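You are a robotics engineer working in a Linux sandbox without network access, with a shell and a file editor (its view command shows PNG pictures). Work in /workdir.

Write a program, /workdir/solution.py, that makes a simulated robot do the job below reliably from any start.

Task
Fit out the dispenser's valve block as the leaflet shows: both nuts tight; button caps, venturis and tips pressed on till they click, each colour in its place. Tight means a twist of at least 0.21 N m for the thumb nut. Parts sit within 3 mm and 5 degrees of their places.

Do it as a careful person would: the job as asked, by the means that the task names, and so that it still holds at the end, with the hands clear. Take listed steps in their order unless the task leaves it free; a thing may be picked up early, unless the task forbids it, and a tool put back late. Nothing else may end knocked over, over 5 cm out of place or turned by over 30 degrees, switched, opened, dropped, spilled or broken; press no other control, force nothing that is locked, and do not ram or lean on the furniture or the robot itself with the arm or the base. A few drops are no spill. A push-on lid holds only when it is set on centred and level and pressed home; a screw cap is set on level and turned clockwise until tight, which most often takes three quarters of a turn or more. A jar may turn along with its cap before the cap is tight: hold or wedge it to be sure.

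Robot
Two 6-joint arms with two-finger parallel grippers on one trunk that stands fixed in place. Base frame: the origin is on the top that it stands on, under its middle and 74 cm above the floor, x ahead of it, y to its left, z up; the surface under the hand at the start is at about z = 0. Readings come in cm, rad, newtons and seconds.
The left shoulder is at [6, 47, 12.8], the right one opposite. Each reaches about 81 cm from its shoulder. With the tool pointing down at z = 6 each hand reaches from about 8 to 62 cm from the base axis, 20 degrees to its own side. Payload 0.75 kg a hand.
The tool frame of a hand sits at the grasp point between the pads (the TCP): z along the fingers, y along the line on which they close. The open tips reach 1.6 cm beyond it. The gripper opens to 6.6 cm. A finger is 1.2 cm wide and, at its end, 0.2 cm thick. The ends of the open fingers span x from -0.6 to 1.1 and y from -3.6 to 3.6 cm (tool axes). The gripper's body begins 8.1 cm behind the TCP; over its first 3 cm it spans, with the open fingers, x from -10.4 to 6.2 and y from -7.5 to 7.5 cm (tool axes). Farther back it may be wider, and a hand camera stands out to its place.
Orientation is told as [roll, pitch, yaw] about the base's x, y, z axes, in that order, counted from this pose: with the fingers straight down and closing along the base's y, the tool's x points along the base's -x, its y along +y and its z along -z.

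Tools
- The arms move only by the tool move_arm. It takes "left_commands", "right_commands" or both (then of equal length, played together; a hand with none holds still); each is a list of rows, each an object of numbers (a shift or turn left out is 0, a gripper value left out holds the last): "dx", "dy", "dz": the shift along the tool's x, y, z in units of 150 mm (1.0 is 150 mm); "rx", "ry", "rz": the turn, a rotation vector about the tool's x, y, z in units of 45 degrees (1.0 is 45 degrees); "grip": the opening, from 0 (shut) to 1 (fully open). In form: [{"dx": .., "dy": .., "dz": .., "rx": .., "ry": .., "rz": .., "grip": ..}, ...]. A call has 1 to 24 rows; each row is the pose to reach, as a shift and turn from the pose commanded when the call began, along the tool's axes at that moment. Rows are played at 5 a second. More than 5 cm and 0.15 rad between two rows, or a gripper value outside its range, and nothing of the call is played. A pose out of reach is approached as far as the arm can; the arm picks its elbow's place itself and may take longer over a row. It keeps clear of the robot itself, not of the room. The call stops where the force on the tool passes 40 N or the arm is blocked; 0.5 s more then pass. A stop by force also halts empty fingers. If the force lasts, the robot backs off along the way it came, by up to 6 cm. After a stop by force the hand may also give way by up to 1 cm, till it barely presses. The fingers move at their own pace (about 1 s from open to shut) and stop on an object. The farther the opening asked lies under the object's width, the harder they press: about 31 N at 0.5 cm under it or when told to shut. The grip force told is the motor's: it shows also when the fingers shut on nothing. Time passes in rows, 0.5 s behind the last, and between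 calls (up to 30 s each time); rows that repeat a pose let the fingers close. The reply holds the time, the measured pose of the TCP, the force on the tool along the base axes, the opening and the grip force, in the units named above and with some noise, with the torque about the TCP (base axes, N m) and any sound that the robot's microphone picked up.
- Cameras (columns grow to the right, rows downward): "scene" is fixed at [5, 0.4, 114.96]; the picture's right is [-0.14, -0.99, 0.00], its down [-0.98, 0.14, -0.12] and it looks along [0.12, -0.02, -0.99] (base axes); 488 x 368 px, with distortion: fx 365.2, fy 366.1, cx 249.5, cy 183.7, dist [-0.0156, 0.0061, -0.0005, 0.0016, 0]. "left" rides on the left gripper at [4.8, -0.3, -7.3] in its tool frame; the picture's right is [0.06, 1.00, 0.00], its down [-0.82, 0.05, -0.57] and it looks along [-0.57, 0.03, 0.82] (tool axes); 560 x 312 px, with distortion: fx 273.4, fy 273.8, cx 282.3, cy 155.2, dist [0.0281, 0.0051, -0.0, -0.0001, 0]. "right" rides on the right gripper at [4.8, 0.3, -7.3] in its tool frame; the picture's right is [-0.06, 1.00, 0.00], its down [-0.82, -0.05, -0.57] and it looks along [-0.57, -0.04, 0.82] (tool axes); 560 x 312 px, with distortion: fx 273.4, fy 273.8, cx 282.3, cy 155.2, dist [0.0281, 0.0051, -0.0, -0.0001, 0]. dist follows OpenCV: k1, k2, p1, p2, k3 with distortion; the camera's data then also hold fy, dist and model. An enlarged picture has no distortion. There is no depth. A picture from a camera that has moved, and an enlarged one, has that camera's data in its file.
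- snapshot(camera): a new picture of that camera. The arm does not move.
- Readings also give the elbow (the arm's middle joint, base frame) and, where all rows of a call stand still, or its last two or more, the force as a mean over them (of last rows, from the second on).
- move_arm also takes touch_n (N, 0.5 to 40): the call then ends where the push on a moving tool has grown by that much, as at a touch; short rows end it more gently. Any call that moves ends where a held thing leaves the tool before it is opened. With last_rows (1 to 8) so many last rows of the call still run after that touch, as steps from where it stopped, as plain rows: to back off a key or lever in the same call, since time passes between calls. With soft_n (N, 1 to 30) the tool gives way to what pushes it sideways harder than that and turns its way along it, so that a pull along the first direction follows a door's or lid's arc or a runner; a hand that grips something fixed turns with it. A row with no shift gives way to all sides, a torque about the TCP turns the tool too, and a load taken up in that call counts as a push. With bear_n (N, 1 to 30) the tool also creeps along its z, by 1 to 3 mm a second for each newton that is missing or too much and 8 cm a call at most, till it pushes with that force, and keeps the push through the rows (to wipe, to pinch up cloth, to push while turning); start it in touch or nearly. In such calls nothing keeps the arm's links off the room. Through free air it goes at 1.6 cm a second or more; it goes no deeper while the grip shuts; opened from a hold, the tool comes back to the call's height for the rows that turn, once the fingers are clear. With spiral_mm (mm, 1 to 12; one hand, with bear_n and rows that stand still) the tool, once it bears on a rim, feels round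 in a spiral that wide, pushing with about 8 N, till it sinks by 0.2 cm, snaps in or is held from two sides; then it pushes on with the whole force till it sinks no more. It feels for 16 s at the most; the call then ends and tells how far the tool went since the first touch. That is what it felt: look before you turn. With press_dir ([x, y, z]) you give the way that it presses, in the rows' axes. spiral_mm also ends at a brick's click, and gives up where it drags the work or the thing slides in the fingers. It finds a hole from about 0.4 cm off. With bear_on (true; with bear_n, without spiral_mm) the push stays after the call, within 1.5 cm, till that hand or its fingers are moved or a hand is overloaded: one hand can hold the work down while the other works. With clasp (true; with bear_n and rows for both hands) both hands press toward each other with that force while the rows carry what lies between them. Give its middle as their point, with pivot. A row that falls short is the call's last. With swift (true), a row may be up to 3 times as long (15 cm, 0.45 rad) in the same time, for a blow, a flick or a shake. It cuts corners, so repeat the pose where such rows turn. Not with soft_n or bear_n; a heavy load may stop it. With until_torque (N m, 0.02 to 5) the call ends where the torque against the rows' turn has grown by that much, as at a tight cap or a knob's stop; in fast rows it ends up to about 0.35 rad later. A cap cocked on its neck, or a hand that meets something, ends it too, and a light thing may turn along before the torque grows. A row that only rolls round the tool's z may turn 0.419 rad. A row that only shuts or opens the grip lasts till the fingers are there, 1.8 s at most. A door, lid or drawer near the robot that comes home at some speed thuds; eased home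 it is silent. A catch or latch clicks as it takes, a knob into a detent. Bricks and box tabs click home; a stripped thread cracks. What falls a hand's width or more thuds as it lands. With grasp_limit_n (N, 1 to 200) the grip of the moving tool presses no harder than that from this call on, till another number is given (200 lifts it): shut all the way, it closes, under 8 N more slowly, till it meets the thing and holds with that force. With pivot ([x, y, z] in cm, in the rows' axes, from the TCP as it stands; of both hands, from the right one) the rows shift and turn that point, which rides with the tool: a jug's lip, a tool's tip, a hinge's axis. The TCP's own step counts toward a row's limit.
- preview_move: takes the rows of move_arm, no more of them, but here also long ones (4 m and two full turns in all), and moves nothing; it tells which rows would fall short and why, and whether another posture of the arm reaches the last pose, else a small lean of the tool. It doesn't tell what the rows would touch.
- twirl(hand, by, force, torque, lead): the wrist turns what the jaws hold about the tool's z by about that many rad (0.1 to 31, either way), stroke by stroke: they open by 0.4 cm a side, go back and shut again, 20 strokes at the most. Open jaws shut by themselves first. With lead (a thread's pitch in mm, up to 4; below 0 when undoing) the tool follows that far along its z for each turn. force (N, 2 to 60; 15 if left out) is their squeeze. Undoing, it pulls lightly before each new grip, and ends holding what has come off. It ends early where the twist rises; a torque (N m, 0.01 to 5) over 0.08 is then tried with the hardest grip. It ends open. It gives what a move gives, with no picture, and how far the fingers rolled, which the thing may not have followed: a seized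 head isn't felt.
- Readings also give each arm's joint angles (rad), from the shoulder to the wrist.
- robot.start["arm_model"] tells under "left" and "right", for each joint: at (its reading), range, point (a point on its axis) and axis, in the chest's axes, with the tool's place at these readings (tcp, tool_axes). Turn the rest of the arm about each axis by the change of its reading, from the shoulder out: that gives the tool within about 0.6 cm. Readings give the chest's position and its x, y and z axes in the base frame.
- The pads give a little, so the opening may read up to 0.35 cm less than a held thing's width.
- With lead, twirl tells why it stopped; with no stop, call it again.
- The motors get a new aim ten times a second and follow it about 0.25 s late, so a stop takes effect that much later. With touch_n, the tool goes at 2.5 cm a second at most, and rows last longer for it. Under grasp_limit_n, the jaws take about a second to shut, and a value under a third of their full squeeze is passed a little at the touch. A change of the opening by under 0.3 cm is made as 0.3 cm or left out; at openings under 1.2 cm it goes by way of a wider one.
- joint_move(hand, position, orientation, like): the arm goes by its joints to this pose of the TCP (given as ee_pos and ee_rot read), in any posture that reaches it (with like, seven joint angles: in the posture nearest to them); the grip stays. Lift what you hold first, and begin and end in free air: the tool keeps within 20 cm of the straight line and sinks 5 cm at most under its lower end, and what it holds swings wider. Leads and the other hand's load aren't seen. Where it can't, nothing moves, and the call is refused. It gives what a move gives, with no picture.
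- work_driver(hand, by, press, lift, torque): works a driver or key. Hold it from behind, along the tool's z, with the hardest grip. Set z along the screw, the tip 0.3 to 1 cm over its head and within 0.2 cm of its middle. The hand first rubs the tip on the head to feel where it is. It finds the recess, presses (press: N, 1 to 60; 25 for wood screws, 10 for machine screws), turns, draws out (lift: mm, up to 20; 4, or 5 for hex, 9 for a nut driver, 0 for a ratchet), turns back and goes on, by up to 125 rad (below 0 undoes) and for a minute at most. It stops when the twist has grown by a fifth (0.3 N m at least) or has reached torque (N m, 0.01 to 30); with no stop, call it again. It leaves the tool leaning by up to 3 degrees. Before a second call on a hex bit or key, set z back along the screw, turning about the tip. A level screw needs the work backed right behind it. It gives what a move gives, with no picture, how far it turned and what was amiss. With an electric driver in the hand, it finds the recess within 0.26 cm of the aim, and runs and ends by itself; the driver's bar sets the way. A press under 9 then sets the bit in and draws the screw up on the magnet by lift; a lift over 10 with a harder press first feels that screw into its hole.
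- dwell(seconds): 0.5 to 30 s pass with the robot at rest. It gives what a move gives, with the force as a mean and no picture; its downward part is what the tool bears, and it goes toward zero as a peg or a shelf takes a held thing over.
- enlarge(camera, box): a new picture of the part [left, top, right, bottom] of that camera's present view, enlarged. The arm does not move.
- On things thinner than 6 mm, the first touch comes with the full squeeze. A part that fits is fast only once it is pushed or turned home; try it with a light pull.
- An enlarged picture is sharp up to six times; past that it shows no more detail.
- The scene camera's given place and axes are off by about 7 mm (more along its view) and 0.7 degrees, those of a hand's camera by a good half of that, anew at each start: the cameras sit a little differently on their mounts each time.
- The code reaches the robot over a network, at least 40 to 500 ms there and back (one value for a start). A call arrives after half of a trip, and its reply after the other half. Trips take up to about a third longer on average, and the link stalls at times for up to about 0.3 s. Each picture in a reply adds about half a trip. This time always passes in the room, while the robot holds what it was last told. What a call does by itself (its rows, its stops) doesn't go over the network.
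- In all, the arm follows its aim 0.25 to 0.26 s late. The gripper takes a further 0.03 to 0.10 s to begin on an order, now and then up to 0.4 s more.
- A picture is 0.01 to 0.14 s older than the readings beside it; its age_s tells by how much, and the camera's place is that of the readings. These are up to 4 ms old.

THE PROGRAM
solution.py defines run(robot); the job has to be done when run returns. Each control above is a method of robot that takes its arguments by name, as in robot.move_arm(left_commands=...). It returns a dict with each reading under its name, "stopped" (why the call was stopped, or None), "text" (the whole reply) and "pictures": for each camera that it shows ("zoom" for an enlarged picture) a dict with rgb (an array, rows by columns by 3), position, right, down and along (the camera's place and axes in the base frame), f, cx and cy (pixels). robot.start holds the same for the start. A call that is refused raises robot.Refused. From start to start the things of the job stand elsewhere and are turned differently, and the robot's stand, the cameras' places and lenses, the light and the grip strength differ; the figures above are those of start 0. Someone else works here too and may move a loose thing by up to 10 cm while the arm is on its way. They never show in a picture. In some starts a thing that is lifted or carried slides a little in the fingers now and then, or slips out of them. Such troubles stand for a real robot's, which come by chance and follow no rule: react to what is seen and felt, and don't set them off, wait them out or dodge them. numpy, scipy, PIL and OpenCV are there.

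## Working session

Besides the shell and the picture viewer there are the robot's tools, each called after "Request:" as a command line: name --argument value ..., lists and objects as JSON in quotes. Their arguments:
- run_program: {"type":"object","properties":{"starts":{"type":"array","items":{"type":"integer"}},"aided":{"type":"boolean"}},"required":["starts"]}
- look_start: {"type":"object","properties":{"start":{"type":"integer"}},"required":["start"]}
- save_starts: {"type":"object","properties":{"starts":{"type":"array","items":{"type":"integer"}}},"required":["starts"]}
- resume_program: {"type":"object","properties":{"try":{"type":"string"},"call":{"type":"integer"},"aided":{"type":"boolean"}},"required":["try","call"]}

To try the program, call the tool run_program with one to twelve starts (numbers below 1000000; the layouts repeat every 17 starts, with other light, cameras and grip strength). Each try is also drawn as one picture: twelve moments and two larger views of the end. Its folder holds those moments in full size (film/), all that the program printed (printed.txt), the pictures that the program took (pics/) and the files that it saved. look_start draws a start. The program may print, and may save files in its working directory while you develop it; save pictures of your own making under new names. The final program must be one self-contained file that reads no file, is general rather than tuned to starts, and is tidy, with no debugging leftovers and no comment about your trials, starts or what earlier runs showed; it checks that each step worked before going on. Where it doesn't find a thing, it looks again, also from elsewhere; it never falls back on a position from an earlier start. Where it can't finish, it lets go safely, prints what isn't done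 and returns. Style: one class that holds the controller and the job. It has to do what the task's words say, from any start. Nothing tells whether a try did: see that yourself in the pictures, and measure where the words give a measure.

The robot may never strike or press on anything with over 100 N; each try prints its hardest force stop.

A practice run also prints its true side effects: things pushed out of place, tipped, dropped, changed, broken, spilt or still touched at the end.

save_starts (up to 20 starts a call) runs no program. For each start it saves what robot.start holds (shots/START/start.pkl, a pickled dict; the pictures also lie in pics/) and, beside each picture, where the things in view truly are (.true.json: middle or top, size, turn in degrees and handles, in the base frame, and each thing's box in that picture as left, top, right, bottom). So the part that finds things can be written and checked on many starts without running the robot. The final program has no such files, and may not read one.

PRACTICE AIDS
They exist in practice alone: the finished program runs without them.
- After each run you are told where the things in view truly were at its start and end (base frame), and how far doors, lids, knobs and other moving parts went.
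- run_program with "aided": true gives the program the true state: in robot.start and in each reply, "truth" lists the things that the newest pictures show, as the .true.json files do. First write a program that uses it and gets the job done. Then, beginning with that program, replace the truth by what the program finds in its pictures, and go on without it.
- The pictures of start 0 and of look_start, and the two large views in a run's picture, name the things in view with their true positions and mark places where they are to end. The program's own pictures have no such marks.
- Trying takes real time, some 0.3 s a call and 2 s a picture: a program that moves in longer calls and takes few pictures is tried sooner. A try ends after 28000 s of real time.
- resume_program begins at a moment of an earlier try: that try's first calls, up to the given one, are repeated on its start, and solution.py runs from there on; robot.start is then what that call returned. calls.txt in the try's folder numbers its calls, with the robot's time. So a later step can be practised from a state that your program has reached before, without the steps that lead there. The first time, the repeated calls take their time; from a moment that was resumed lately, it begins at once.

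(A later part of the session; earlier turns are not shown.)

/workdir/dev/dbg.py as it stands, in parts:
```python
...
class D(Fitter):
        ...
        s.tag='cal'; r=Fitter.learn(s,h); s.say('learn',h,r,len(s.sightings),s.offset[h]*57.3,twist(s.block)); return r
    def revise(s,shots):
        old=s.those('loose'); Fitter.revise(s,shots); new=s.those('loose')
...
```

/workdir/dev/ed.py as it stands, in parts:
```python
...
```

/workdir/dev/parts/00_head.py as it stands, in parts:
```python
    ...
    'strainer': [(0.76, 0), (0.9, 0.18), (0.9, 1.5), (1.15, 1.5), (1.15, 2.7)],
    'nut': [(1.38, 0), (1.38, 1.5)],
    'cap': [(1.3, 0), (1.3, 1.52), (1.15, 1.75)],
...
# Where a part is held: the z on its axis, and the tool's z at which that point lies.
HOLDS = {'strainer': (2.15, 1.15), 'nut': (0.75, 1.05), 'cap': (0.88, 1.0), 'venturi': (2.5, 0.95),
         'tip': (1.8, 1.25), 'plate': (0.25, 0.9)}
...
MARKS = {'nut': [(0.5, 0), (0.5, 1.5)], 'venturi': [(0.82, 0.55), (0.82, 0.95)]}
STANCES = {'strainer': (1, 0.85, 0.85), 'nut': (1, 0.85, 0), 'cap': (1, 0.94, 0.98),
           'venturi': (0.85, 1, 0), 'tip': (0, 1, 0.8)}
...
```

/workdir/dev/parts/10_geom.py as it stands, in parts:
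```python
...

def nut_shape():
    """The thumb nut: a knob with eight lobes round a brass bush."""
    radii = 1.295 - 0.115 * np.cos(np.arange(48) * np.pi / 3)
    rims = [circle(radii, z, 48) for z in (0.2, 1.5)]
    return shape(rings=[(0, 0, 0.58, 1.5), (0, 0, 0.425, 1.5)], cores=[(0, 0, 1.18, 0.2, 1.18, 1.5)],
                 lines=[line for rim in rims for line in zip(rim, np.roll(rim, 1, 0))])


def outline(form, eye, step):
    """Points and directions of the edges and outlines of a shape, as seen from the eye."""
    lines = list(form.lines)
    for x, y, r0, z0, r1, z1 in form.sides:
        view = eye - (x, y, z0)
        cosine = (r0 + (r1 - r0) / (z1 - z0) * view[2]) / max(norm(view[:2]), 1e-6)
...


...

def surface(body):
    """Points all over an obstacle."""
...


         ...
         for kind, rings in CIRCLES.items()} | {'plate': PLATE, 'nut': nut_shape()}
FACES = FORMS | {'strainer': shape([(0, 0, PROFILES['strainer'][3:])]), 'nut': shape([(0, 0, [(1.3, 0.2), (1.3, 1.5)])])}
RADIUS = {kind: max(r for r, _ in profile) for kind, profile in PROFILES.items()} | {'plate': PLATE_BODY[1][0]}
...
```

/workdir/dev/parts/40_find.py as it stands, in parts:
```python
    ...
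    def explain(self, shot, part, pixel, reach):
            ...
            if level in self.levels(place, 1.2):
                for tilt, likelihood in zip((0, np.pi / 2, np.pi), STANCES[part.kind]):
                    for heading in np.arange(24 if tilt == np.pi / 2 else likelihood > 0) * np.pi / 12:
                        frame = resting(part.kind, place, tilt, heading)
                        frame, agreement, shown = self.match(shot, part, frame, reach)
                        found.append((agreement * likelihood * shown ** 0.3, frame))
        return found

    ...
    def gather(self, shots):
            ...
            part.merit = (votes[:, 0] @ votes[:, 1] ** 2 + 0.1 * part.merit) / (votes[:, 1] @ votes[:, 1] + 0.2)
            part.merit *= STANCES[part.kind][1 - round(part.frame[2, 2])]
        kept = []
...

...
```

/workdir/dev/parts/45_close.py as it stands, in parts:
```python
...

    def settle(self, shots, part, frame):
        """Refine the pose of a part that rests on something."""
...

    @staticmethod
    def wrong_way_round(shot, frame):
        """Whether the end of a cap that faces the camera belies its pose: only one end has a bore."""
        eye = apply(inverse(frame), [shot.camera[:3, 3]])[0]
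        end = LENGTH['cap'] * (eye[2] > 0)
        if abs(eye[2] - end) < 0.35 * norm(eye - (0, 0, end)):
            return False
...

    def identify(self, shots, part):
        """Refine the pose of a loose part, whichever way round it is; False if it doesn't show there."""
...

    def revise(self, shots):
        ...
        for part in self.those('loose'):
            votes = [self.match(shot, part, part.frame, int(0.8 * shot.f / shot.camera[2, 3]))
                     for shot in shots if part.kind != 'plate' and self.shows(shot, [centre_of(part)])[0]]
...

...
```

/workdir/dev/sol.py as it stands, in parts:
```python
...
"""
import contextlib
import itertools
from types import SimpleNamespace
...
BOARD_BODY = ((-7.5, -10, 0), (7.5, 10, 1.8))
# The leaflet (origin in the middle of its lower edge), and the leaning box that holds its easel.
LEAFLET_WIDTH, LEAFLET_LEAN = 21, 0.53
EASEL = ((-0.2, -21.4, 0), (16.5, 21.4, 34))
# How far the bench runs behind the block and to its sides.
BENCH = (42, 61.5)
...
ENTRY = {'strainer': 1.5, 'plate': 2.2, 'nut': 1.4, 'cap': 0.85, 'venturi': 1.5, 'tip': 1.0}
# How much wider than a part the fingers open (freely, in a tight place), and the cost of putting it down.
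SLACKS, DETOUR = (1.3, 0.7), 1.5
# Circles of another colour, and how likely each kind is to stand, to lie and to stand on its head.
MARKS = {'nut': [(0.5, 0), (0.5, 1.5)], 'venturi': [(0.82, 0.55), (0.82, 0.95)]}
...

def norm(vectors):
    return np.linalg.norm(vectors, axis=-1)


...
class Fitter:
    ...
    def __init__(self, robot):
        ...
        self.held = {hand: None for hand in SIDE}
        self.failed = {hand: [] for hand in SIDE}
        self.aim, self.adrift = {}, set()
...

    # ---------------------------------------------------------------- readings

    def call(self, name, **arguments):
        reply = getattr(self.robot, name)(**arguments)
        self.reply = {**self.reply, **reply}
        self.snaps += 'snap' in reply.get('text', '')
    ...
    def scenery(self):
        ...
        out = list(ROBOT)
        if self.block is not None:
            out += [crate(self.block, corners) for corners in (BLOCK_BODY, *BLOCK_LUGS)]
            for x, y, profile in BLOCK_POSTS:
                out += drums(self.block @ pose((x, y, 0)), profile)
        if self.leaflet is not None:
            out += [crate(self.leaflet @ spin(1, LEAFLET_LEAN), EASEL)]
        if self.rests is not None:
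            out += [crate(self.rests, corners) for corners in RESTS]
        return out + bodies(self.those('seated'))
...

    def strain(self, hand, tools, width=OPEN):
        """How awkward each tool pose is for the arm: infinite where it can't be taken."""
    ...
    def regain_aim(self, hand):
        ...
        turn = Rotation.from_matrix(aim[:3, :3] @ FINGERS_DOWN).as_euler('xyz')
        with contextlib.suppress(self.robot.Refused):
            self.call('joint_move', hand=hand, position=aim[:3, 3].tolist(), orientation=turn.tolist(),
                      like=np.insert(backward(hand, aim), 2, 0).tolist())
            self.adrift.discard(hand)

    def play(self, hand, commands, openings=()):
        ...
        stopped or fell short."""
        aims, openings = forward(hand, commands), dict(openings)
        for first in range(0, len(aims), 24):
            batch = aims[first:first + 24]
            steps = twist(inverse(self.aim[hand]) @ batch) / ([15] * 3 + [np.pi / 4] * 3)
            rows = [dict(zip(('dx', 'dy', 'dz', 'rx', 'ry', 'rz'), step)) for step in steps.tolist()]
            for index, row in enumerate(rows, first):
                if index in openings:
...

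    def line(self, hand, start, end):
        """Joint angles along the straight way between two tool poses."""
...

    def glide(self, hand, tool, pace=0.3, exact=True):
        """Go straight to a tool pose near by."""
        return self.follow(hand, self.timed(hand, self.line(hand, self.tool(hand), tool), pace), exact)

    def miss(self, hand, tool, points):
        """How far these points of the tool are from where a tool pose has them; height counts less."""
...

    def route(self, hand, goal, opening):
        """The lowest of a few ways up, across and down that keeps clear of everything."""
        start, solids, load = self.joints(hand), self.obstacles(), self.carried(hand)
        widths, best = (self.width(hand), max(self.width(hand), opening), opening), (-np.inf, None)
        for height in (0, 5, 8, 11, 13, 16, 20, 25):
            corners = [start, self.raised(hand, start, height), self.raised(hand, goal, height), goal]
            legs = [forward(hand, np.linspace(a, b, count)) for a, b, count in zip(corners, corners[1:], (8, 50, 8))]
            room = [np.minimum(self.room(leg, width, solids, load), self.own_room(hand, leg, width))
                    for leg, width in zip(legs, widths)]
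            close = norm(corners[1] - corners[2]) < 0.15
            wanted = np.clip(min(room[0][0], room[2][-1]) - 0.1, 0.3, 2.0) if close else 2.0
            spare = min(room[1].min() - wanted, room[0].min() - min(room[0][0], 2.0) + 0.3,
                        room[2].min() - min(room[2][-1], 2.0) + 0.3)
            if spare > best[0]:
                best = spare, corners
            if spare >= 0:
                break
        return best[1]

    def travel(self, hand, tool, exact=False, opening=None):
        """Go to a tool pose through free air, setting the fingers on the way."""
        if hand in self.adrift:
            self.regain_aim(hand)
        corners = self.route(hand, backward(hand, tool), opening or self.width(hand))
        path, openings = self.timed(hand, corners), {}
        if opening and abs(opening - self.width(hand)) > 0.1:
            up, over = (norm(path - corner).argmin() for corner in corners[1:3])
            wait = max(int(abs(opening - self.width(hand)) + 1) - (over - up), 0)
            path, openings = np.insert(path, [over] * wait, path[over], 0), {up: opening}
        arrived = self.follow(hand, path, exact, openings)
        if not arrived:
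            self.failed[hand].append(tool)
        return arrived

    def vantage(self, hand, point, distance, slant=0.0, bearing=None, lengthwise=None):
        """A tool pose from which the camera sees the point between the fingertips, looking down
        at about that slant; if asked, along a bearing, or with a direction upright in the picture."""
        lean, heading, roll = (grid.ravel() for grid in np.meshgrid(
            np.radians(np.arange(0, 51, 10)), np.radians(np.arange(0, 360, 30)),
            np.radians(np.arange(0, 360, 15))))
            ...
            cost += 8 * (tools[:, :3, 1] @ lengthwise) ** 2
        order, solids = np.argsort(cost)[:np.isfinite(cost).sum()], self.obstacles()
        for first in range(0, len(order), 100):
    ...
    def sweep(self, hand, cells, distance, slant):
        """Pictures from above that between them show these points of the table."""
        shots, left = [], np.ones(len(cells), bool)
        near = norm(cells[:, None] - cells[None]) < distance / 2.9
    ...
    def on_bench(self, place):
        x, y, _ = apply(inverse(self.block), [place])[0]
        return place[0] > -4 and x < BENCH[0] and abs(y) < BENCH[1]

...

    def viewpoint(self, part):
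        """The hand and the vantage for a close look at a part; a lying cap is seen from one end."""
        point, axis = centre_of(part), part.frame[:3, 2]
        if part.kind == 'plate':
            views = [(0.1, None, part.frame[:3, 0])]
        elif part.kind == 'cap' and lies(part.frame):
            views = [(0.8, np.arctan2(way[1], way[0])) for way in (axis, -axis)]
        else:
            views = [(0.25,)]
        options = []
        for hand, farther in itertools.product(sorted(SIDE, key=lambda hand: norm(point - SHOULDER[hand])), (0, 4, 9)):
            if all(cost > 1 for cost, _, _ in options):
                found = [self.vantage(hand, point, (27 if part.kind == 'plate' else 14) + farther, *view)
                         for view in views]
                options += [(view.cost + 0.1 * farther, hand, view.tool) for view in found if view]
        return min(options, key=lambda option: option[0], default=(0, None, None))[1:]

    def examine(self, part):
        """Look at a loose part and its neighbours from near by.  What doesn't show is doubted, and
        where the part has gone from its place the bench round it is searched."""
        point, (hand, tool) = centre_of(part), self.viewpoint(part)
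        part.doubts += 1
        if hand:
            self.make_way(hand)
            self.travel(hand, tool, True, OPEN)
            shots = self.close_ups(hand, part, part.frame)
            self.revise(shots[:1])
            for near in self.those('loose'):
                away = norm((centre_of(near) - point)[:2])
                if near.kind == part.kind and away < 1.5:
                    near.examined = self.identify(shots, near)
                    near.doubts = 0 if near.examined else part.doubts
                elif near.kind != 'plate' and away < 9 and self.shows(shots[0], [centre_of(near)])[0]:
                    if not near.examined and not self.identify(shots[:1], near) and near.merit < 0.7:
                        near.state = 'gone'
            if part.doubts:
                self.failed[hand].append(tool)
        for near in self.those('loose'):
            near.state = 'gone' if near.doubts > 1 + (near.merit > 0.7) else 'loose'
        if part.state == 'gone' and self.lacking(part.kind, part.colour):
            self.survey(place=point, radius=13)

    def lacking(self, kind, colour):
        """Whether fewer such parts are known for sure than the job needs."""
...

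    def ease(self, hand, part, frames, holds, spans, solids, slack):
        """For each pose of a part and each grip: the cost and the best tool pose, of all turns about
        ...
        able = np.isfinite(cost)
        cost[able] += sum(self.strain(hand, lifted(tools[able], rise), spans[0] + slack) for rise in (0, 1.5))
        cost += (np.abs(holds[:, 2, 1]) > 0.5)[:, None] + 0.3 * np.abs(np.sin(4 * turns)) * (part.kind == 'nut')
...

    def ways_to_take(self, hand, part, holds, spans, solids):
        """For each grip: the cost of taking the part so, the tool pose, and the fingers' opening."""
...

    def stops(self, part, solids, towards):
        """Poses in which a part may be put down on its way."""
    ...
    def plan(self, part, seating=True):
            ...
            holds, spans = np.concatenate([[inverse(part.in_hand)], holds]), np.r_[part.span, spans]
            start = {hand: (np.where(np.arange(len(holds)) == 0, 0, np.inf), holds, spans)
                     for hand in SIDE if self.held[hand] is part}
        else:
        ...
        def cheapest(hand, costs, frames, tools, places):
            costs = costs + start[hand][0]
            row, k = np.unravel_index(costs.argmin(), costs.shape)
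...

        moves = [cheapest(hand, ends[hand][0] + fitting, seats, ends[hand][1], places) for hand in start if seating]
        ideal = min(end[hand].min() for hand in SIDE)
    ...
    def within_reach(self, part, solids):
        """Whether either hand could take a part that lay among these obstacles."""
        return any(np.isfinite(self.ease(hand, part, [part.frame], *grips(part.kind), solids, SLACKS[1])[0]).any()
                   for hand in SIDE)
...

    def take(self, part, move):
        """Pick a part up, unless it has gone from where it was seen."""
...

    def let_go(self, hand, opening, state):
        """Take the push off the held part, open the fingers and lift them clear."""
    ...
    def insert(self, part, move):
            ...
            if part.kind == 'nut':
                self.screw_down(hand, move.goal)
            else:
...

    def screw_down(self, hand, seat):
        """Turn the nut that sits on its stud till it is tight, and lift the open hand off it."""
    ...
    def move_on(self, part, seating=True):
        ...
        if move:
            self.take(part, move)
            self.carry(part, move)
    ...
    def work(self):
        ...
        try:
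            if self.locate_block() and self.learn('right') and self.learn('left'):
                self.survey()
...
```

```bash
cd /workdir && cat > tmp/e1.py <<'E'
import sys; sys.path.insert(0,'dev')
from ed import *
# ---- nut geometry
sub('00_head.py',"'nut': [(1.38, 0), (1.38, 1.5)],","'nut': [(1.0, 0), (1.0, 0.3), (1.35, 0.3), (1.35, 1.5)],")
sub('00_head.py',"'nut': (1, 0.85, 0), 'cap'","'nut': (1, 0.85, 0.98), 'cap'")
sub('00_head.py',"'nut': (0.75, 1.05)","'nut': (0.8, 1.05)")
cut('10_geom.py','def nut_shape():','def outline(','''def nut_shape():
    """The thumb nut: a knob with eight lobes on a round collar, and a brass bush through both."""
    _, (collar, step), _, (_, top) = PROFILES['nut']
    radii = 1.305 - 0.115 * np.cos(np.arange(48) * np.pi / 3)
    rims = [circle(radii, z, 48) for z in (step, top)]
    form = shape(rings=[(0, 0, collar, 0)] + [(0, 0, r, z) for r in (0.43, 0.59) for z in (0, top)],
                 lines=[line for rim in rims for line in zip(rim, np.roll(rim, 1, 0))],
                 cores=[(0, 0, collar, 0, collar, step), (0, 0, radii.min(), step, radii.min(), top)])
    form.sides = shape([(0, 0, PROFILES['nut'])]).sides
    return form


''')
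sub('10_geom.py',"""FACES = FORMS | {'strainer': shape([(0, 0, PROFILES['strainer'][3:])]), 'nut': shape([(0, 0, [(1.3, 0.2), (1.3, 1.5)])])}""",
"""FACES = FORMS | {'strainer': shape([(0, 0, PROFILES['strainer'][3:])]), 'nut': shape([(0, 0, PROFILES['nut'])])}""")
sub('10_geom.py','''def surface(body):''','''def flipped(kind, frame):
    """A part in the same place, the other way round."""
    return frame @ (spin(2, np.pi) if kind == 'plate' else pose((0, 0, LENGTH[kind]), (np.pi, 0, 0)))


def turned(kind, frame, angle):
    """A part turned about the upright through its middle."""
    about = pose(middle(kind, frame))
    return about @ spin(2, angle) @ inverse(about) @ frame


def likelihood(kind, frame):
    """How likely a part is to rest in this stance."""
    return STANCES[kind][1 - round(frame[2, 2])] if kind in STANCES else 1


def surface(body):''')
sub('40_find.py',"part.merit *= STANCES[part.kind][1 - round(part.frame[2, 2])]","part.merit *= likelihood(part.kind, part.frame)")
sub('40_find.py',"""                for tilt, likelihood in zip((0, np.pi / 2, np.pi), STANCES[part.kind]):
                    for heading in np.arange(24 if tilt == np.pi / 2 else likelihood > 0) * np.pi / 12:""",
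"""                for tilt, odds in zip((0, np.pi / 2, np.pi), STANCES[part.kind]):
                    for heading in np.arange(24 if tilt == np.pi / 2 else odds > 0) * np.pi / 12:""")
sub('40_find.py',"agreement * likelihood * shown","agreement * odds * shown")
cut('45_close.py','    def identify(self','    def revise(','''    def guesses(self, shot, part):
        """Poses from which to look for a part: as it is thought to be, and as else it might rest."""
        frames, found = [part.frame], []
        if part.kind != 'plate' and centre_of(part)[2] < BLOCK_HEIGHT:
            found = self.explain(shot, part, project(shot, [centre_of(part)])[0], self.pixels(shot, 0.8))
        for merit, frame in sorted(found, key=lambda item: -item[0]):
            if merit > 0.7 * max(item[0] for item in found) and len(frames) < 4 and not any(
                    abs(frame[:3, 2] @ other[:3, 2]) > 0.9
                    and norm(middle(part.kind, frame) - middle(part.kind, other)) < 0.5 for other in frames):
                frames.append(frame)
        frames += [flipped(part.kind, frame) for frame in frames]
        return [turned(part.kind, frame, angle) for frame in frames if likelihood(part.kind, frame)
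                for angle in ((0, 0.15, -0.15) if lies(frame) else (0, 0.26, -0.26) if part.kind == 'nut' else (0,))]

    def identify(self, shots, part, least=0.68):
        """Refine the pose of a loose part, whichever way it rests; False if it doesn't show there."""
        boards, best, frame = [crate(frame, BOARD_BODY) for frame in self.boards], 0, None
        for guess in self.guesses(shots[0], part):
            found = self.settle(shots, part, guess)
            merit = found.score * self.marked(shots[0], part.kind, found.frame)
            if (merit > best and found.score > least and found.count > 25
                    and gaps(apply(found.frame, skin(part.kind)), boards).min() > -0.5):
                best, frame = merit, found.frame
        if frame is None:
            return False
        if part.kind == 'cap' and self.wrong_way_round(shots[-1], frame):
            frame = self.settle(shots, part, flipped('cap', frame)).frame
        part.frame = frame
        return True

''')
sub('45_close.py',"int(0.8 * shot.f / shot.camera[2, 3]))","self.pixels(shot, 0.8))")
sub('45_close.py','''    def settle(self''','''    @staticmethod
    def pixels(shot, length):
        """About how many pixels a length on the table takes up."""
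        return int(length * shot.f / shot.camera[2, 3])

    def settle(self''')
E
python tmp/e1.py && python dev/build.py && cat > tmp/id.py <<'E'
import sys,re,os; sys.path.insert(0,'/workdir/dev')
from tools import *
import dbg
def cases(run):
    d=revive(run+'/D.pkl'); by={sh.call:sh for sh in d.shots}; L=open(f'/workdir/runs/{run}/log.txt').read().splitlines()
    for i,l in enumerate(L):
        m=re.match(r'\[(\d+) \d+\] EXAMINE (\w+)/(\w+)\[([^\]]*)\]',l)
        if m and os.path.exists(f'/workdir/runs/{run}/cp{m[1]}.pkl'):
            s=Fitter.__new__(Fitter); s.__dict__.update(pickle.load(open(f'/workdir/runs/{run}/cp{m[1]}.pkl','rb')))
            c=np.array(m[4].split(),float); p=min(s.those('loose',m[2]),key=lambda p:norm(centre_of(p)-c))
            k=min((k for k in by if k>int(m[1])),default=None)
            if k and by[k].tag.startswith('examine'): yield int(m[1]),s,p,[s.develop(by[j]) for j in ((k,) if m[2]=='plate' else (k,k+1))]
if __name__=='__main__':
  for run in sys.argv[2:]:
    for call,s,p,shots in cases(run):
        if p.kind not in sys.argv[1] and sys.argv[1]!='all': continue
        t=time.time(); R={}; old=dbg.tell(p)
        for g in s.guesses(shots[0],p):
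            f=s.settle(shots,p,g); q=new_part(p.kind,p.colour,f.frame); key=dbg.tell(q).split(']')[1].split(':')[0]; key=(key if key[0]!='L' else 'L%d'%(round(int(key[1:])/30)*30))+'@%.0f'%centre_of(q)[2]
            R[key]=max(R.get(key,0),round(float(f.score*s.marked(shots[0],p.kind,f.frame)),2))
        t=time.time()-t; ok=s.identify(shots,p)
        print(run[4:],call,old,'->',ok and dbg.tell(p).split(']')[1].split(':')[0],'slant %.2f'%np.arccos((shots[0].camera[:3,3]-centre_of(p))[2]/norm(shots[0].camera[:3,3]-centre_of(p))),*[f'{k}:{v}' for k,v in sorted(R.items(),key=lambda kv:-kv[1])[:4]],'%.1fs'%t)
E
python tmp/id.py nut 024_start0 026_start7 026_start15 026_start8; python tmp/id.py cap 026_start7 026_start8
```

```text
start0 242 nut/black[ 48.7 -29.    0.8]^:0.75 -> ^ slant 0.29 ^@1:0.83 v@1:0.56 0.6s
start0 264 nut/black[ 38.1 -14.9   0.8]^:0.73 -> ^ slant 0.48 ^@1:0.91 v@1:0.6 L-90@1:0.4 L90@1:0.38 0.9s
start7 256 nut/black[ 39.1 -44.1   0.8]^:0.81 -> ^ slant 0.26 ^@1:0.85 v@1:0.66 L-180@1:0.48 L150@1:0.47 1.3s
start7 284 nut/black[ 25.6 -18.9   0.7]^:0.66 -> ^ slant 0.22 ^@1:0.9 v@1:0.72 L-150@1:0.53 ^@3:0.49 1.4s
start15 260 nut/black[ 39.1 -20.1   0.8]^:0.84 -> ^ slant 0.23 ^@1:0.87 v@1:0.6 L30@1:0.42 L-150@1:0.41 0.9s
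start15 286 nut/black[ 33.  -49.2   0.8]^:0.79 -> v slant 0.29 v@1:0.85 ^@1:0.74 L120@1:0.48 L-60@1:0.43 0.9s
start15 356 nut/black[31.5 13.2  8.6]^:0.79 -> v slant 0.26 v@8:0.84 v@9:0.84 ^@9:0.7 0.4s
start15 448 nut/black[42.  13.9  0.8]^:0.79 -> v slant 0.25 v@1:0.88 ^@1:0.8 0.5s
start15 492 nut/black[31.6 13.2  8.6]^:0.79 -> v slant 0.25 v@9:0.84 ^@9:0.69 0.4s
start15 535 nut/black[31.5 13.3  8.5]^:0.79 -> v slant 0.25 v@8:0.83 ^@9:0.7 v@9:0.62 0.4s
start15 566 nut/black[31.5 13.3  8.2]^:0.79 -> v slant 0.25 v@8:0.87 ^@8:0.74 0.4s
start15 594 nut/black[31.5 13.2  8.5]^:0.79 -> v slant 0.25 v@8:0.84 ^@9:0.7 v@9:0.62 0.4s
start15 642 nut/black[31.5 13.3  8.5]^:0.79 -> v slant 0.25 v@8:0.83 ^@9:0.71 v@9:0.62 0.4s
start15 695 nut/black[31.6 13.3  8.7]^:0.79 -> v slant 0.25 v@9:0.83 ^@9:0.69 0.4s
start15 717 nut/black[31.5 13.3  8.7]^:0.79 -> v slant 0.25 v@9:0.79 ^@9:0.62 0.4s
start15 744 nut/black[31.6 13.3  8.6]^:0.79 -> v slant 0.24 v@9:0.83 ^@9:0.69 0.4s
start15 787 nut/black[31.6 13.3  8.7]^:0.79 -> v slant 0.25 v@9:0.79 ^@9:0.69 0.4s
start15 811 nut/black[31.5 13.2  8.6]^:0.79 -> v slant 0.25 v@9:0.83 ^@9:0.69 0.4s
start15 864 nut/black[31.6 13.3  8.7]^:0.79 -> v slant 0.25 v@9:0.76 ^@9:0.67 0.4s
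start15 916 nut/black[31.5 13.3  8.6]^:0.79 -> v slant 0.25 v@9:0.82 ^@9:0.68 0.4s
start8 382 nut/black[ 38.5 -47.8   0.8]^:0.82 -> ^ slant 0.19 ^@1:0.78 v@1:0.58 L-120@1:0.42 L60@1:0.4 1.2s
start8 413 nut/black[ 21.  -51.9   0.8]^:0.77 -> ^ slant 0.29 ^@1:0.82 v@1:0.77 L-60@1:0.66 L-30@1:0.6 1.5s
start8 424 nut/black[ 20.9 -51.9   0.8]^:0.77 -> ^ slant 0.43 ^@1:0.84 v@1:0.71 L30@1:0.34 L-120@1:0.32 1.5s
start8 428 nut/black[ 21.6 -52.5   2.5]^:0.63 -> False slant 0.22 ^@3:0.46 L30@1:0.46 L-150@1:0.42 v@1:0.4 1.2s
start8 439 nut/black[ 21.  -52.1   0.8]^:0.76 -> ^ slant 0.53 ^@1:0.89 v@1:0.47 L-150@1:0.43 L30@1:0.42 0.8s
start8 442 nut/black[ 21.  -52.1   0.8]^:0.76 -> False slant 0.36 ^@1:0.64 v@1:0.64 L-120@1:0.52 L60@1:0.49 0.7s
start8 451 nut/black[ 20.8 -51.8   0.8]^:0.76 -> ^ slant 0.34 ^@1:0.79 v@1:0.56 L90@1:0.53 L-90@1:0.53 1.5s
start8 455 nut/black[ 21.  -51.8   0.8]^:0.76 -> v slant 0.22 v@1:0.77 ^@1:0.75 L-150@1:0.58 L30@1:0.52 0.8s
start8 463 nut/black[ 21.4 -52.3   0.8]^:0.76 -> ^ slant 0.27 ^@1:0.8 v@1:0.54 L120@1:0.49 L-60@1:0.47 1.5s
start8 468 nut/black[ 20.9 -51.9   0.8]^:0.76 -> ^ slant 0.36 ^@1:0.83 L90@1:0.62 L-120@1:0.6 v@1:0.56 1.1s
start8 481 nut/black[ 20.8 -51.9   0.8]^:0.76 -> ^ slant 0.18 ^@1:0.77 v@1:0.65 L120@1:0.53 L180@1:0.51 1.5s
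start8 486 nut/black[ 20.9 -51.8   0.8]^:0.76 -> ^ slant 0.29 ^@1:0.81 v@1:0.62 ^@3:0.6 L-30@1:0.57 1.5s
start8 498 nut/black[ 20.9 -51.9   0.8]^:0.76 -> ^ slant 0.37 ^@1:0.87 v@1:0.79 L-120@1:0.58 L60@1:0.53 1.1s
start7 348 cap/red[ 39.6 -33.1   2.7]^:0.93 -> ^ slant 0.26 ^@3:0.91 v@3:0.57 L60@3:0.53 L30@3:0.52 0.8s
start7 374 cap/blue[ 46.  -19.3   0.9]^:0.87 -> ^ slant 0.29 ^@1:0.82 v@1:0.72 L150@1:0.5 L60@1:0.47 0.8s
start7 404 cap/yellow[ 25.5 -40.6   0.9]^:0.87 -> ^ slant 0.29 ^@1:0.83 L180@1:0.49 L-150@1:0.47 L60@1:0.45 0.8s
start7 429 cap/green[ 32.3 -45.5   1.3]L75:0.84 -> L81 slant 0.85 L90@1:0.96 L-90@1:0.69 L-120@1:0.67 L60@1:0.67 0.8s
start8 548 cap/green[ 40.8 -24.8   0.9]^:0.92 -> ^ slant 0.30 ^@1:0.79 v@1:0.69 L0@1:0.51 L30@1:0.51 0.8s
start8 577 cap/red[ 24.2 -26.9   0.9]^:0.84 -> ^ slant 0.33 ^@1:0.82 v@1:0.81 L120@1:0.54 L-60@1:0.51 0.8s
start8 608 cap/yellow[ 14.  -36.1   0.9]^:0.78 -> ^ slant 0.21 ^@1:0.76 v@1:0.54 L120@1:0.52 L150@1:0.52 0.8s
start8 635 cap/blue[ 31.6 -43.8   3.1]L-135:0.77 -> ^ slant 0.73 ^@3:0.91 v@3:0.68 L-150@3:0.58 L-120@3:0.57 0.8s
start8 660 cap/blue[34.   4.1  1.3]L-45:0.77 -> ^ slant 0.79 ^@1:0.92 v@1:0.66 L-60@1:0.53 L-30@1:0.52 0.8s
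start8 664 cap/blue[33.8  4.6  1.3]L-45:0.77 -> ^ slant 0.71 ^@1:0.88 v@1:0.65 L120@1:0.58 L-60@1:0.57 0.8s
start8 670 cap/blue[33.9  4.7  1.3]L127:0.77 -> ^ slant 0.66 ^@1:0.93 v@1:0.65 L-30@1:0.64 L-60@1:0.6 0.8s
start8 679 cap/blue[34.3  4.   1.2]L-54:0.77 -> ^ slant 0.62 ^@1:0.88 L120@1:0.58 v@1:0.58 L-60@1:0.57 0.8s
start8 687 cap/blue[34.   4.7  1.2]L119:0.77 -> ^ slant 0.69 ^@1:0.92 v@1:0.65 L90@1:0.63 L-60@1:0.61 0.8s
start8 695 cap/blue[33.9  4.6  1.2]L122:0.77 -> ^ slant 0.68 ^@1:0.9 v@1:0.64 L120@1:0.6 L-60@1:0.6 0.8s
start8 703 cap/blue[33.9  4.6  1.2]L123:0.77 -> ^ slant 0.69 ^@1:0.91 v@1:0.61 L-60@1:0.6 L120@1:0.59 0.8s
start8 711 cap/blue[33.9  4.6  1.2]L123:0.77 -> ^ slant 0.64 ^@1:0.92 L-90@1:0.64 L-60@1:0.62 v@1:0.62 0.8s
start8 719 cap/blue[34.3  4.1  1.2]L-53:0.77 -> ^ slant 0.63 ^@1:0.86 L-60@1:0.57 L120@1:0.57 L150@1:0.57 0.8s
start8 726 cap/blue[33.9  4.6  1.2]L122:0.77 -> ^ slant 0.62 ^@1:0.92 L-60@1:0.66 v@1:0.65 L-90@1:0.61 0.8s
start8 733 cap/blue[34.3  4.1  1.2]L-53:0.77 -> ^ slant 0.62 ^@1:0.86 L120@1:0.57 L-60@1:0.56 L150@1:0.55 0.8s
start8 739 cap/blue[34.   4.6  1.2]L118:0.77 -> ^ slant 0.65 ^@1:0.92 L-90@1:0.61 L-60@1:0.6 v@1:0.6 0.8s
start8 758 cap/blue[34.2  4.1  1.2]L-58:0.77 -> ^ slant 0.68 ^@1:0.89 L120@1:0.63 L-60@1:0.6 v@1:0.59 0.8s
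start8 767 cap/blue[34.1  4.2  1.1]L117:0.77 -> ^ slant 0.68 ^@1:0.9 L120@1:0.63 L-60@1:0.63 v@1:0.59 0.8s
start8 774 cap/blue[34.1  4.2  1.1]L122:0.77 -> ^ slant 0.55 ^@1:0.89 v@1:0.62 L-60@1:0.57 L-30@1:0.57 0.8s
start8 799 cap/blue[34.1  3.9  1.3]L180:0.77 -> ^ slant 0.77 ^@1:0.95 v@1:0.7 L0@1:0.59 L180@1:0.56 0.8s
start8 808 cap/blue[34.6  4.   1.3]L3:0.77 -> ^ slant 0.66 ^@1:0.9 L-180@1:0.59 L180@1:0.57 L0@1:0.55 0.8s
start8 815 cap/blue[33.9  3.9  1.3]L-167:0.77 -> ^ slant 0.82 ^@1:0.96 v@1:0.69 L0@1:0.57 L-180@1:0.5 0.8s
start8 818 cap/blue[33.9  3.9  1.3]L-167:0.77 -> ^ slant 0.79 ^@1:0.96 v@1:0.69 L30@1:0.55 L-180@1:0.53 0.8s
start8 825 cap/blue[34.5  4.   1.2]L24:0.77 -> ^ slant 0.66 ^@1:0.91 L-180@1:0.6 v@1:0.58 L30@1:0.57 0.9s
start8 833 cap/blue[33.9  3.9  1.2]L-164:0.77 -> ^ slant 0.78 ^@1:0.96 v@1:0.68 L-150@1:0.6 L-180@1:0.59 0.9s
start8 842 cap/blue[34.5  4.   1.2]L25:0.77 -> ^ slant 0.87 ^@1:0.95 v@1:0.65 L30@1:0.55 L-150@1:0.49 1.0s
start8 862 cap/blue[34.   3.5  1.5]L90:0.77 -> ^ slant 0.75 ^@1:0.95 v@1:0.67 L90@1:0.54 L-90@1:0.51 0.9s
```

```bash
cd /workdir && cat > tmp/e2.py <<'E'
import sys; sys.path.insert(0,'dev')
from ed import *
# ---- refusals, lead-in rows
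sub('20_motion.py','''        reply = getattr(self.robot, name)(**arguments)
        self.reply''','''        """Use a control and keep its readings; a refusal counts as a stop."""
        try:
            reply = getattr(self.robot, name)(**arguments)
        except self.robot.Refused as refusal:
            reply = {'stopped': f'refused: {refusal}', 'text': ''}
        self.reply''')
sub('20_motion.py','''        with contextlib.suppress(self.robot.Refused):
            self.call('joint_move', hand=hand, position=aim[:3, 3].tolist(), orientation=turn.tolist(),
                      like=np.insert(backward(hand, aim), 2, 0).tolist())
            self.adrift.discard(hand)
''','''        if not self.call('joint_move', hand=hand, position=aim[:3, 3].tolist(), orientation=turn.tolist(),
                         like=np.insert(backward(hand, aim), 2, 0).tolist())['stopped']:
            self.adrift.discard(hand)
''')
sub('00_head.py','import contextlib\n','')
sub('20_motion.py','''        aims, openings = forward(hand, commands), dict(openings)
''','''        aims, openings = forward(hand, commands), dict(openings)
        gap = twist(inverse(self.aim[hand]) @ aims[0])
        extra = int(max(norm(gap[:3]) / 4.5, norm(gap[3:]) / 0.135))
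        aims = np.concatenate([between(self.aim[hand], aims[0], extra + 2)[1:], aims[1:]])
''')
sub('20_motion.py','enumerate(rows, first):','enumerate(rows, first - extra):')
cut('20_motion.py','    def line(self','    def miss(','''    def glide(self, hand, tool, pace=0.3, exact=True):
        """Go straight to a tool pose near by."""
        return self.follow(hand, self.timed(hand, backward(hand, between(self.tool(hand), tool, 5)), pace), exact)

''')
sub('10_geom.py','def norm(vectors):','''def between(start, end, count):
    """Poses along the straight way from one pose to another."""
    steps = np.linspace(0, twist(inverse(start) @ end), count)
    return start @ pose(steps[:, :3], steps[:, 3:])


def norm(vectors):''')
cut('70_job.py','        try:\n','        left = [','''        if self.locate_block() and self.learn('right') and self.learn('left'):
            self.survey()
            all(self.fit_out(kind) for kind in COLOURS)
        for hand in SIDE:
            self.make_way(OTHER[hand])
''')
# ---- strain, routes
cut('20_motion.py','    def strain(','    # ------','''    def strain(self, hand, tools, width=OPEN, berth=2.3):
        """How awkward each tool pose is for the arm: infinite where it can't be taken with this berth
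        to its base.  Poses that were tried in vain count as awkward."""
        joints, near = backward(hand, tools), self.own_room(hand, tools, width)
        spare = np.minimum(joints - JOINT_LOW, JOINT_HIGH - joints)
        cost = 4 * (np.maximum(0.25 - spare, 0) ** 2).sum(-1) + 0.4 * np.maximum(3 - near, 0) ** 2
        for tried in self.tried[hand]:
            cost += 2 * np.exp(-(norm((tools - tried)[..., :3, 3]) / 3) ** 2
                               - ((tools - tried)[..., :3, :3] ** 2).sum((-1, -2)) / 0.3)
        return np.where((spare.min(-1) > 0) & (near > berth), cost, np.inf)

''')
cut('20_motion.py','    def route(','    def vantage(','''    def route(self, hand, goal, opening):
        """The lowest of a few ways up, across and down that keeps clear of everything, if need be
        with the arm drawn in on the way; None if all of them would touch something."""
        start, solids, load = self.joints(hand), self.obstacles(), self.carried(hand)
        widths, best = (self.width(hand), max(self.width(hand), opening), opening), (-np.inf, None)
        drawn_in = backward(hand, PARK[hand])[1:5]
        for tucks, height in itertools.product(((), (0,), (1,), (0, 1)), (0, 5, 8, 11, 13, 16, 20, 25)):
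            ends = [self.raised(hand, joints, height) for joints in (start, goal)]
            across = [ends[0], *(np.r_[ends[k][0], drawn_in, ends[k][5]] for k in tucks), ends[1]]
            legs = [forward(hand, path) for path in (np.linspace(start, ends[0], 8), np.vstack(np.linspace(
                across[:-1], across[1:], 50)), np.linspace(ends[1], goal, 8))]
            up, over, down = (np.minimum(self.room(leg, width, solids, load), self.own_room(hand, leg, width) + 0.5)
                              for leg, width in zip(legs, widths))
            close = not tucks and norm(ends[0] - ends[1]) < 0.15
            wanted = np.clip(min(up[0], down[-1]) - 0.1, 0.3, 2.0) if close else 2.0
            spare = min(over.min() - wanted, up.min() - min(up[0], 2.0) + 0.3, down.min() - min(down[-1], 2.0) + 0.3)
            if spare - 0.1 * len(tucks) > best[0] and over.min() > 0.3 and down.min() > min(down[-1] - 0.1, 0):
                best = spare - 0.1 * len(tucks), [start, *across, goal]
                if spare >= 0:
                    break
        return best[1]

    def travel(self, hand, tool, exact=False, opening=None):
        """Go to a tool pose through free air, setting the fingers on the way; False if it isn't reached."""
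        if hand in self.adrift:
            self.regain_aim(hand)
        corners = self.route(hand, backward(hand, tool), opening or self.width(hand))
        if corners:
            path, openings = self.timed(hand, corners), {}
            if opening and abs(opening - self.width(hand)) > 0.1:
                up, over = (norm(path - corners[k]).argmin() for k in (1, -2))
                wait = max(int(abs(opening - self.width(hand)) + 1) - (over - up), 0)
                path, openings = np.insert(path, [over] * wait, path[over], 0), {up: opening}
            if self.follow(hand, path, exact, openings) and norm((self.tool(hand) - tool)[:3, 3]) < 2 - exact:
                return True
        self.tried[hand].append(tool)
        return False

''')
sub('20_motion.py','self.failed = {','self.tried = {')
sub('20_motion.py','''            out += [crate(self.leaflet @ spin(1, LEAFLET_LEAN), EASEL)]
''','''            out += [crate(self.leaflet @ spin(1, LEAFLET_LEAN), EASEL)]
''')
sub('20_motion.py','''        if self.block is not None:
            wall =''','''        if self.leaflet is not None:
            out += [crate(self.leaflet @ spin(1, LEAFLET_LEAN), EASEL_BERTH)]
        if self.block is not None:
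            wall =''')
sub('00_head.py','''and the leaning box that holds its easel.''','''the leaning box that holds its easel,
# and a wider one that the arm keeps out of.''')
sub('00_head.py','''EASEL = ((-0.2, -21.4, 0), (16.5, 21.4, 34))
''','''EASEL, EASEL_BERTH = ((-0.2, -21.4, 0), (16.5, 21.4, 34)), ((-1.5, -22.8, 8), (16.5, 22.8, 36))
''')
sub('20_motion.py','''    def vantage(self, hand, point, distance, slant=0.0, bearing=None, lengthwise=None):
        """A tool pose from which the camera sees the point between the fingertips, looking down
        at about that slant; if asked, along a bearing, or with a direction upright in the picture."""''',
'''    def vantage(self, hand, point, distance, slant=0.0, bearing=None, lengthwise=None, past=()):
        """A tool pose from which the camera sees the point between the fingertips, looking down at about
        that slant; if asked, along a bearing, with a direction upright in the picture, or past obstacles."""''')
sub('20_motion.py','''        order, solids = np.argsort(cost)''','''        cost += 3 * (1.6 - gaps(point - np.multiply.outer((2.5, 4, 6, 9), rays), past, 1.6).min(0)) ** 2
        order, solids = np.argsort(cost)''')
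# ---- planning
sub('50_plan.py','def ease(self, hand, part, frames, holds, spans, solids, slack):','def ease(self, hand, part, frames, holds, spans, solids, slack, berth=2.3):')
sub('50_plan.py','spans[0] + slack) for rise in (0, 1.5))','spans[0] + slack, berth)\n                          for rise in (0, 1.5))')
cut('50_plan.py','    def ways_to_take(','    def stops(','''    def way_out(self, tools, width, solids, slants):
        """For each tool pose: the clearest straight way up, of these slants, and how much room it lacks."""
        ways = np.multiply.outer(np.sin(slants), np.cross(tools[:, :3, 1], (0, 0, 1)))
        ways[..., 2] = np.cos(slants)[:, None]
        shifts = [ways * HOVER / 2] + [ways * HOVER + (0, 0, rise) for rise in (0, 1.5, 3)]
        room = self.room(pose(shifts) @ tools, width, solids, most=0.6)
        lack = np.where(room.min(0) > 0.06, ((0.6 - room) ** 2).sum(0), np.inf) + 0.1 * np.abs(slants)[:, None]
        return ways[lack.argmin(0), np.arange(len(tools))], lack.min(0)

    def ways_to_take(self, hand, part, holds, spans, solids):
        """The best way to take a part in each grip.  In a tight place the fingers open less or reach less
        deep; at the edge of the arm's reach they meet a lying part askew and turn it as they shut."""
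        takes = [SimpleNamespace(cost=np.inf) for _ in holds]
        slants = np.array([0, 0.35, -0.35, 0.7, -0.7])[:5 if centre_of(part)[2] < BLOCK_HEIGHT else 1]
        shallow = pose((0, 0, max(HOLDS[part.kind][1] - 1.3, -0.3)))
        for extra, slack, back, turn in TAKES:
            if extra > min(take.cost for take in takes) + 0.6 or turn and not lies(part.frame):
                break
            costs, tools = (rows[0] for rows in self.ease(hand, part, [turned(part.kind, part.frame, turn)],
                                                          holds @ shallow if back else holds, spans, solids, slack, -0.5))
            for span in np.unique(spans[np.isfinite(costs)]):
                able, opening = np.flatnonzero(np.isfinite(costs) & (spans == span)), min(span + slack, OPEN)
                for k, way, lack in zip(able, *self.way_out(tools[able], opening, solids, slants)):
                    take = SimpleNamespace(cost=costs[k] + 4 * lack + extra, tool=tools[k], opening=opening, way=way,
                                           turn=turn, span=span)
                    takes[k] = min(takes[k], take, key=lambda take: take.cost)
        return takes

''')
sub('00_head.py','''# How much wider than a part the fingers open (freely, in a tight place), and the cost of putting it down.
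SLACKS, DETOUR = (1.3, 0.7), 1.5
''','''# How much wider than a part the fingers open (freely, in a tight place), how far from it they pause,
# and the cost of putting it down on its way.
SLACKS, HOVER, DETOUR = (1.3, 0.7), 2.5, 1.5
# Ways to take a part: the extra cost, the fingers' slack, whether they reach less deep, how far askew.
TAKES = ((0, SLACKS[0], False, 0), (0.5, SLACKS[1], False, 0), (1.5, SLACKS[0], True, 0), (2, SLACKS[1], True, 0),
         (3.5, SLACKS[0] + 0.3, False, 0.45), (3.5, SLACKS[0] + 0.3, False, -0.45))
''')
sub('50_plan.py','''            start = {hand: (np.where(np.arange(len(holds)) == 0, 0, np.inf), holds, spans)
                     for hand in SIDE if self.held[hand] is part}''','''            start = {hand: [SimpleNamespace(cost=np.inf if k else 0) for k in range(len(holds))]
                     for hand in SIDE if self.held[hand] is part}''')
cut('50_plan.py','            costs = costs + start[hand][0]','        moves = [','''            costs = costs + [take.cost for take in start[hand]]
            row, k = np.unravel_index(costs.argmin(), costs.shape)
            return SimpleNamespace(hand=hand, cost=costs[row, k], take=start[hand][k], goal=frames[row],
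                                   put=tools[row, k], place=places[row] if places else None)

''')
cut('50_plan.py','        return any(np.isfinite(self.ease(hand, part, [part.frame]',None,'''        return any(np.isfinite(take.cost) for hand in SIDE
                   for take in self.ways_to_take(hand, part, *grips(part.kind), solids))

''')
cut('60_hands.py','    def take(','    def let_go(','''    def take(self, part, hand, take):
        """Pick a part up, unless it has gone from where it was seen."""
        tool, back, tips = take.tool, pose(HOVER * take.way), [(0, 0, 1)]
        self.make_way(hand)
        if not self.travel(hand, back @ tool, True, take.opening):
            return
        part.examined = False
        self.tried[hand].append(tool)
        seen = self.settle(self.close_ups(hand, part, part.frame), part, part.frame)
        if seen.count > 20 and (seen.score < 0.45 or norm(middle(part.kind, seen.frame) - centre_of(part)) > 0.6):
            return
        if seen.score > 0.65:
            tool, part.frame = seen.frame @ inverse(part.frame) @ tool, seen.frame
        if self.room(tool, take.opening, self.obstacles(part), most=1.0) < 0.4 and take.way[2] < 1:
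            self.nudge(hand, back @ tool, tips, 0.1)
        if self.glide(hand, tool) and (self.tool(hand) - tool)[2, 3] < 0.5:
            self.nudge(hand, tool, tips, 0.1)
            if self.miss(hand, tool, tips) < 0.25:
                self.grip(hand, 0)
                part.state, part.span, self.held[hand] = 'held', take.span, part
                part.in_hand = inverse(self.tool(hand)) @ turned(part.kind, part.frame, take.turn)
        if self.holding(hand):
            self.tried[hand].pop()
        else:
            part.state, self.held[hand] = 'loose', None
            self.grip(hand, take.opening)
        self.glide(hand, back @ tool, 0.6, False)

''')
sub('70_job.py','self.take(part, move)','self.take(part, move.hand, move.take)')
cut('45_close.py','    def viewpoint(','    def lacking(','''    def viewpoint(self, part):
        """The hand and the vantage for a close look at a part.  Caps and nuts are seen at a slant, to
        tell which way up they are; a lying cap is seen from one end."""
        point, axis = centre_of(part), part.frame[:3, 2]
        if part.kind == 'plate':
            views = [(0.1, None, part.frame[:3, 0])]
        elif part.kind == 'cap' and lies(part.frame):
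            views = [(0.8, np.arctan2(way[1], way[0])) for way in (axis, -axis)]
        else:
            views = [(0.55 if part.kind in ('cap', 'nut') and not lies(part.frame) else 0.25,)]
        options, others = [], self.obstacles(part)
        for hand, farther in itertools.product(sorted(SIDE, key=lambda hand: norm(point - SHOULDER[hand])), (0, 4, 9)):
            if all(cost > 1 for cost, _, _ in options):
                distance = (27 if part.kind == 'plate' else 14) + farther
                found = [self.vantage(hand, point, distance, *view, past=others) for view in views]
                options += [(view.cost + 0.1 * farther, hand, view.tool) for view in found if view]
        return min(options, key=lambda option: option[0], default=(0, None, None))[1:]

    def examine(self, part):
        """Look at a loose part and its neighbours from near by, each time from elsewhere.  What doesn't
        show is doubted, and where the part has gone from its place the bench round it is searched."""
        point, (hand, tool) = centre_of(part), self.viewpoint(part)
        part.doubts += 1
        if hand:
            self.make_way(hand)
            if not self.travel(hand, tool, True, OPEN):
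                part.doubts -= 0.7
                return
            self.tried[hand].append(tool)
            shots = self.close_ups(hand, part, part.frame)
            self.revise(shots[:1])
            for near in self.those('loose'):
                away = norm((centre_of(near) - point)[:2])
                if near.kind == part.kind and away < 1.5:
                    near.examined = self.identify(shots, near, 0.68 if part.doubts < 2 else 0.6)
                    near.doubts = 0 if near.examined else part.doubts
                elif near.kind != 'plate' and away < 9 and self.shows(shots[0], [centre_of(near)])[0]:
                    if not near.examined and not self.identify(shots[:1], near, 0.6) and near.merit < 0.7:
                        near.state = 'gone'
        for near in self.those('loose'):
            near.state = 'gone' if near.doubts > 1 + (near.merit > 0.7) else 'loose'
        if part.state == 'gone' and self.lacking(part.kind, part.colour):
            self.survey(place=point, radius=13)

''')
sub('40_find.py',"return place[0] > -4 and x < BENCH[0] and abs(y) < BENCH[1]","return place[0] > -4 and x < BENCH[0] - 2.5 and abs(y) < BENCH[1] - 2")
cut('60_hands.py','    def screw_down(',None,'''    def screw_down(self, hand):
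        """Turn the nut that sits on its stud till it is tight, and lift the open hand off it.  A nut
        that turns on and on has not taken the thread."""
        part, tight = self.held[hand], False
        for _ in range(4):
            stopped = self.call('twirl', hand=hand, by=25.2, force=15, torque=TIGHT, lead=PITCH)['stopped']
            tight = 'torque asked for' in (stopped or '')
            if stopped:
                break
        self.lose_aim(hand)
        self.let_go(hand, part.span + SLACKS[0], 'seated' if tight else 'loose')

''')
sub('60_hands.py','self.screw_down(hand, move.goal)','self.screw_down(hand)')
E
python tmp/e2.py && python dev/build.py && grep -n "failed" dev/sol.py; grep -h "twirl" runs/026_start15/log.txt runs/026_start8/log.txt | cut -c1-260 | head -24
```

```text
[279 536] TEXT twirl None fingers rolled: 14.312 / strokes: 6
[280 599] TEXT twirl None fingers rolled: 15.708 / strokes: 6
[281 647] TEXT twirl the twist at the wrist rose to the torque asked for fingers rolled: 8.133 / strokes: 5 / stopped: the twist at the wrist rose to the torque asked for
[349 798] TEXT twirl None fingers rolled: 19.199 / strokes: 7
[350 859] TEXT twirl None fingers rolled: 15.882 / strokes: 6
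[351 920] TEXT twirl None fingers rolled: 15.708 / strokes: 6
[373 991] TEXT twirl the grip shut on nothing fingers rolled: 6.632 / strokes: 3 / stopped: the grip shut on nothing
[399 1082] TEXT twirl None fingers rolled: 19.199 / strokes: 7
[400 1143] TEXT twirl None fingers rolled: 15.882 / strokes: 6
[401 1205] TEXT twirl None fingers rolled: 15.708 / strokes: 6
[420 1258] TEXT twirl the grip shut on nothing fingers rolled: 3.665 / strokes: 2 / stopped: the grip shut on nothing
[485 1394] TEXT twirl None fingers rolled: 19.199 / strokes: 7
[486 1454] TEXT twirl None fingers rolled: 15.882 / strokes: 6
[487 1515] TEXT twirl None fingers rolled: 15.708 / strokes: 6
[509 1556] TEXT twirl the grip shut on nothing fingers rolled: 0.0 / strokes: 0 / stopped: the grip shut on nothing
[528 1638] TEXT twirl None fingers rolled: 19.199 / strokes: 7
[529 1698] TEXT twirl None fingers rolled: 15.882 / strokes: 6
[530 1760] TEXT twirl None fingers rolled: 15.708 / strokes: 6
[561 1808] TEXT twirl the grip shut on nothing fingers rolled: 0.0 / strokes: 0 / stopped: the grip shut on nothing
[587 1898] TEXT twirl None fingers rolled: 19.199 / strokes: 7
[588 1959] TEXT twirl None fingers rolled: 15.882 / strokes: 6
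[589 2020] TEXT twirl None fingers rolled: 15.708 / strokes: 6
[611 2101] TEXT twirl the grip shut on nothing fingers rolled: 9.774 / strokes: 4 / stopped: the grip shut on nothing
[635 2190] TEXT twirl None fingers rolled: 19.199 / strokes: 7
```

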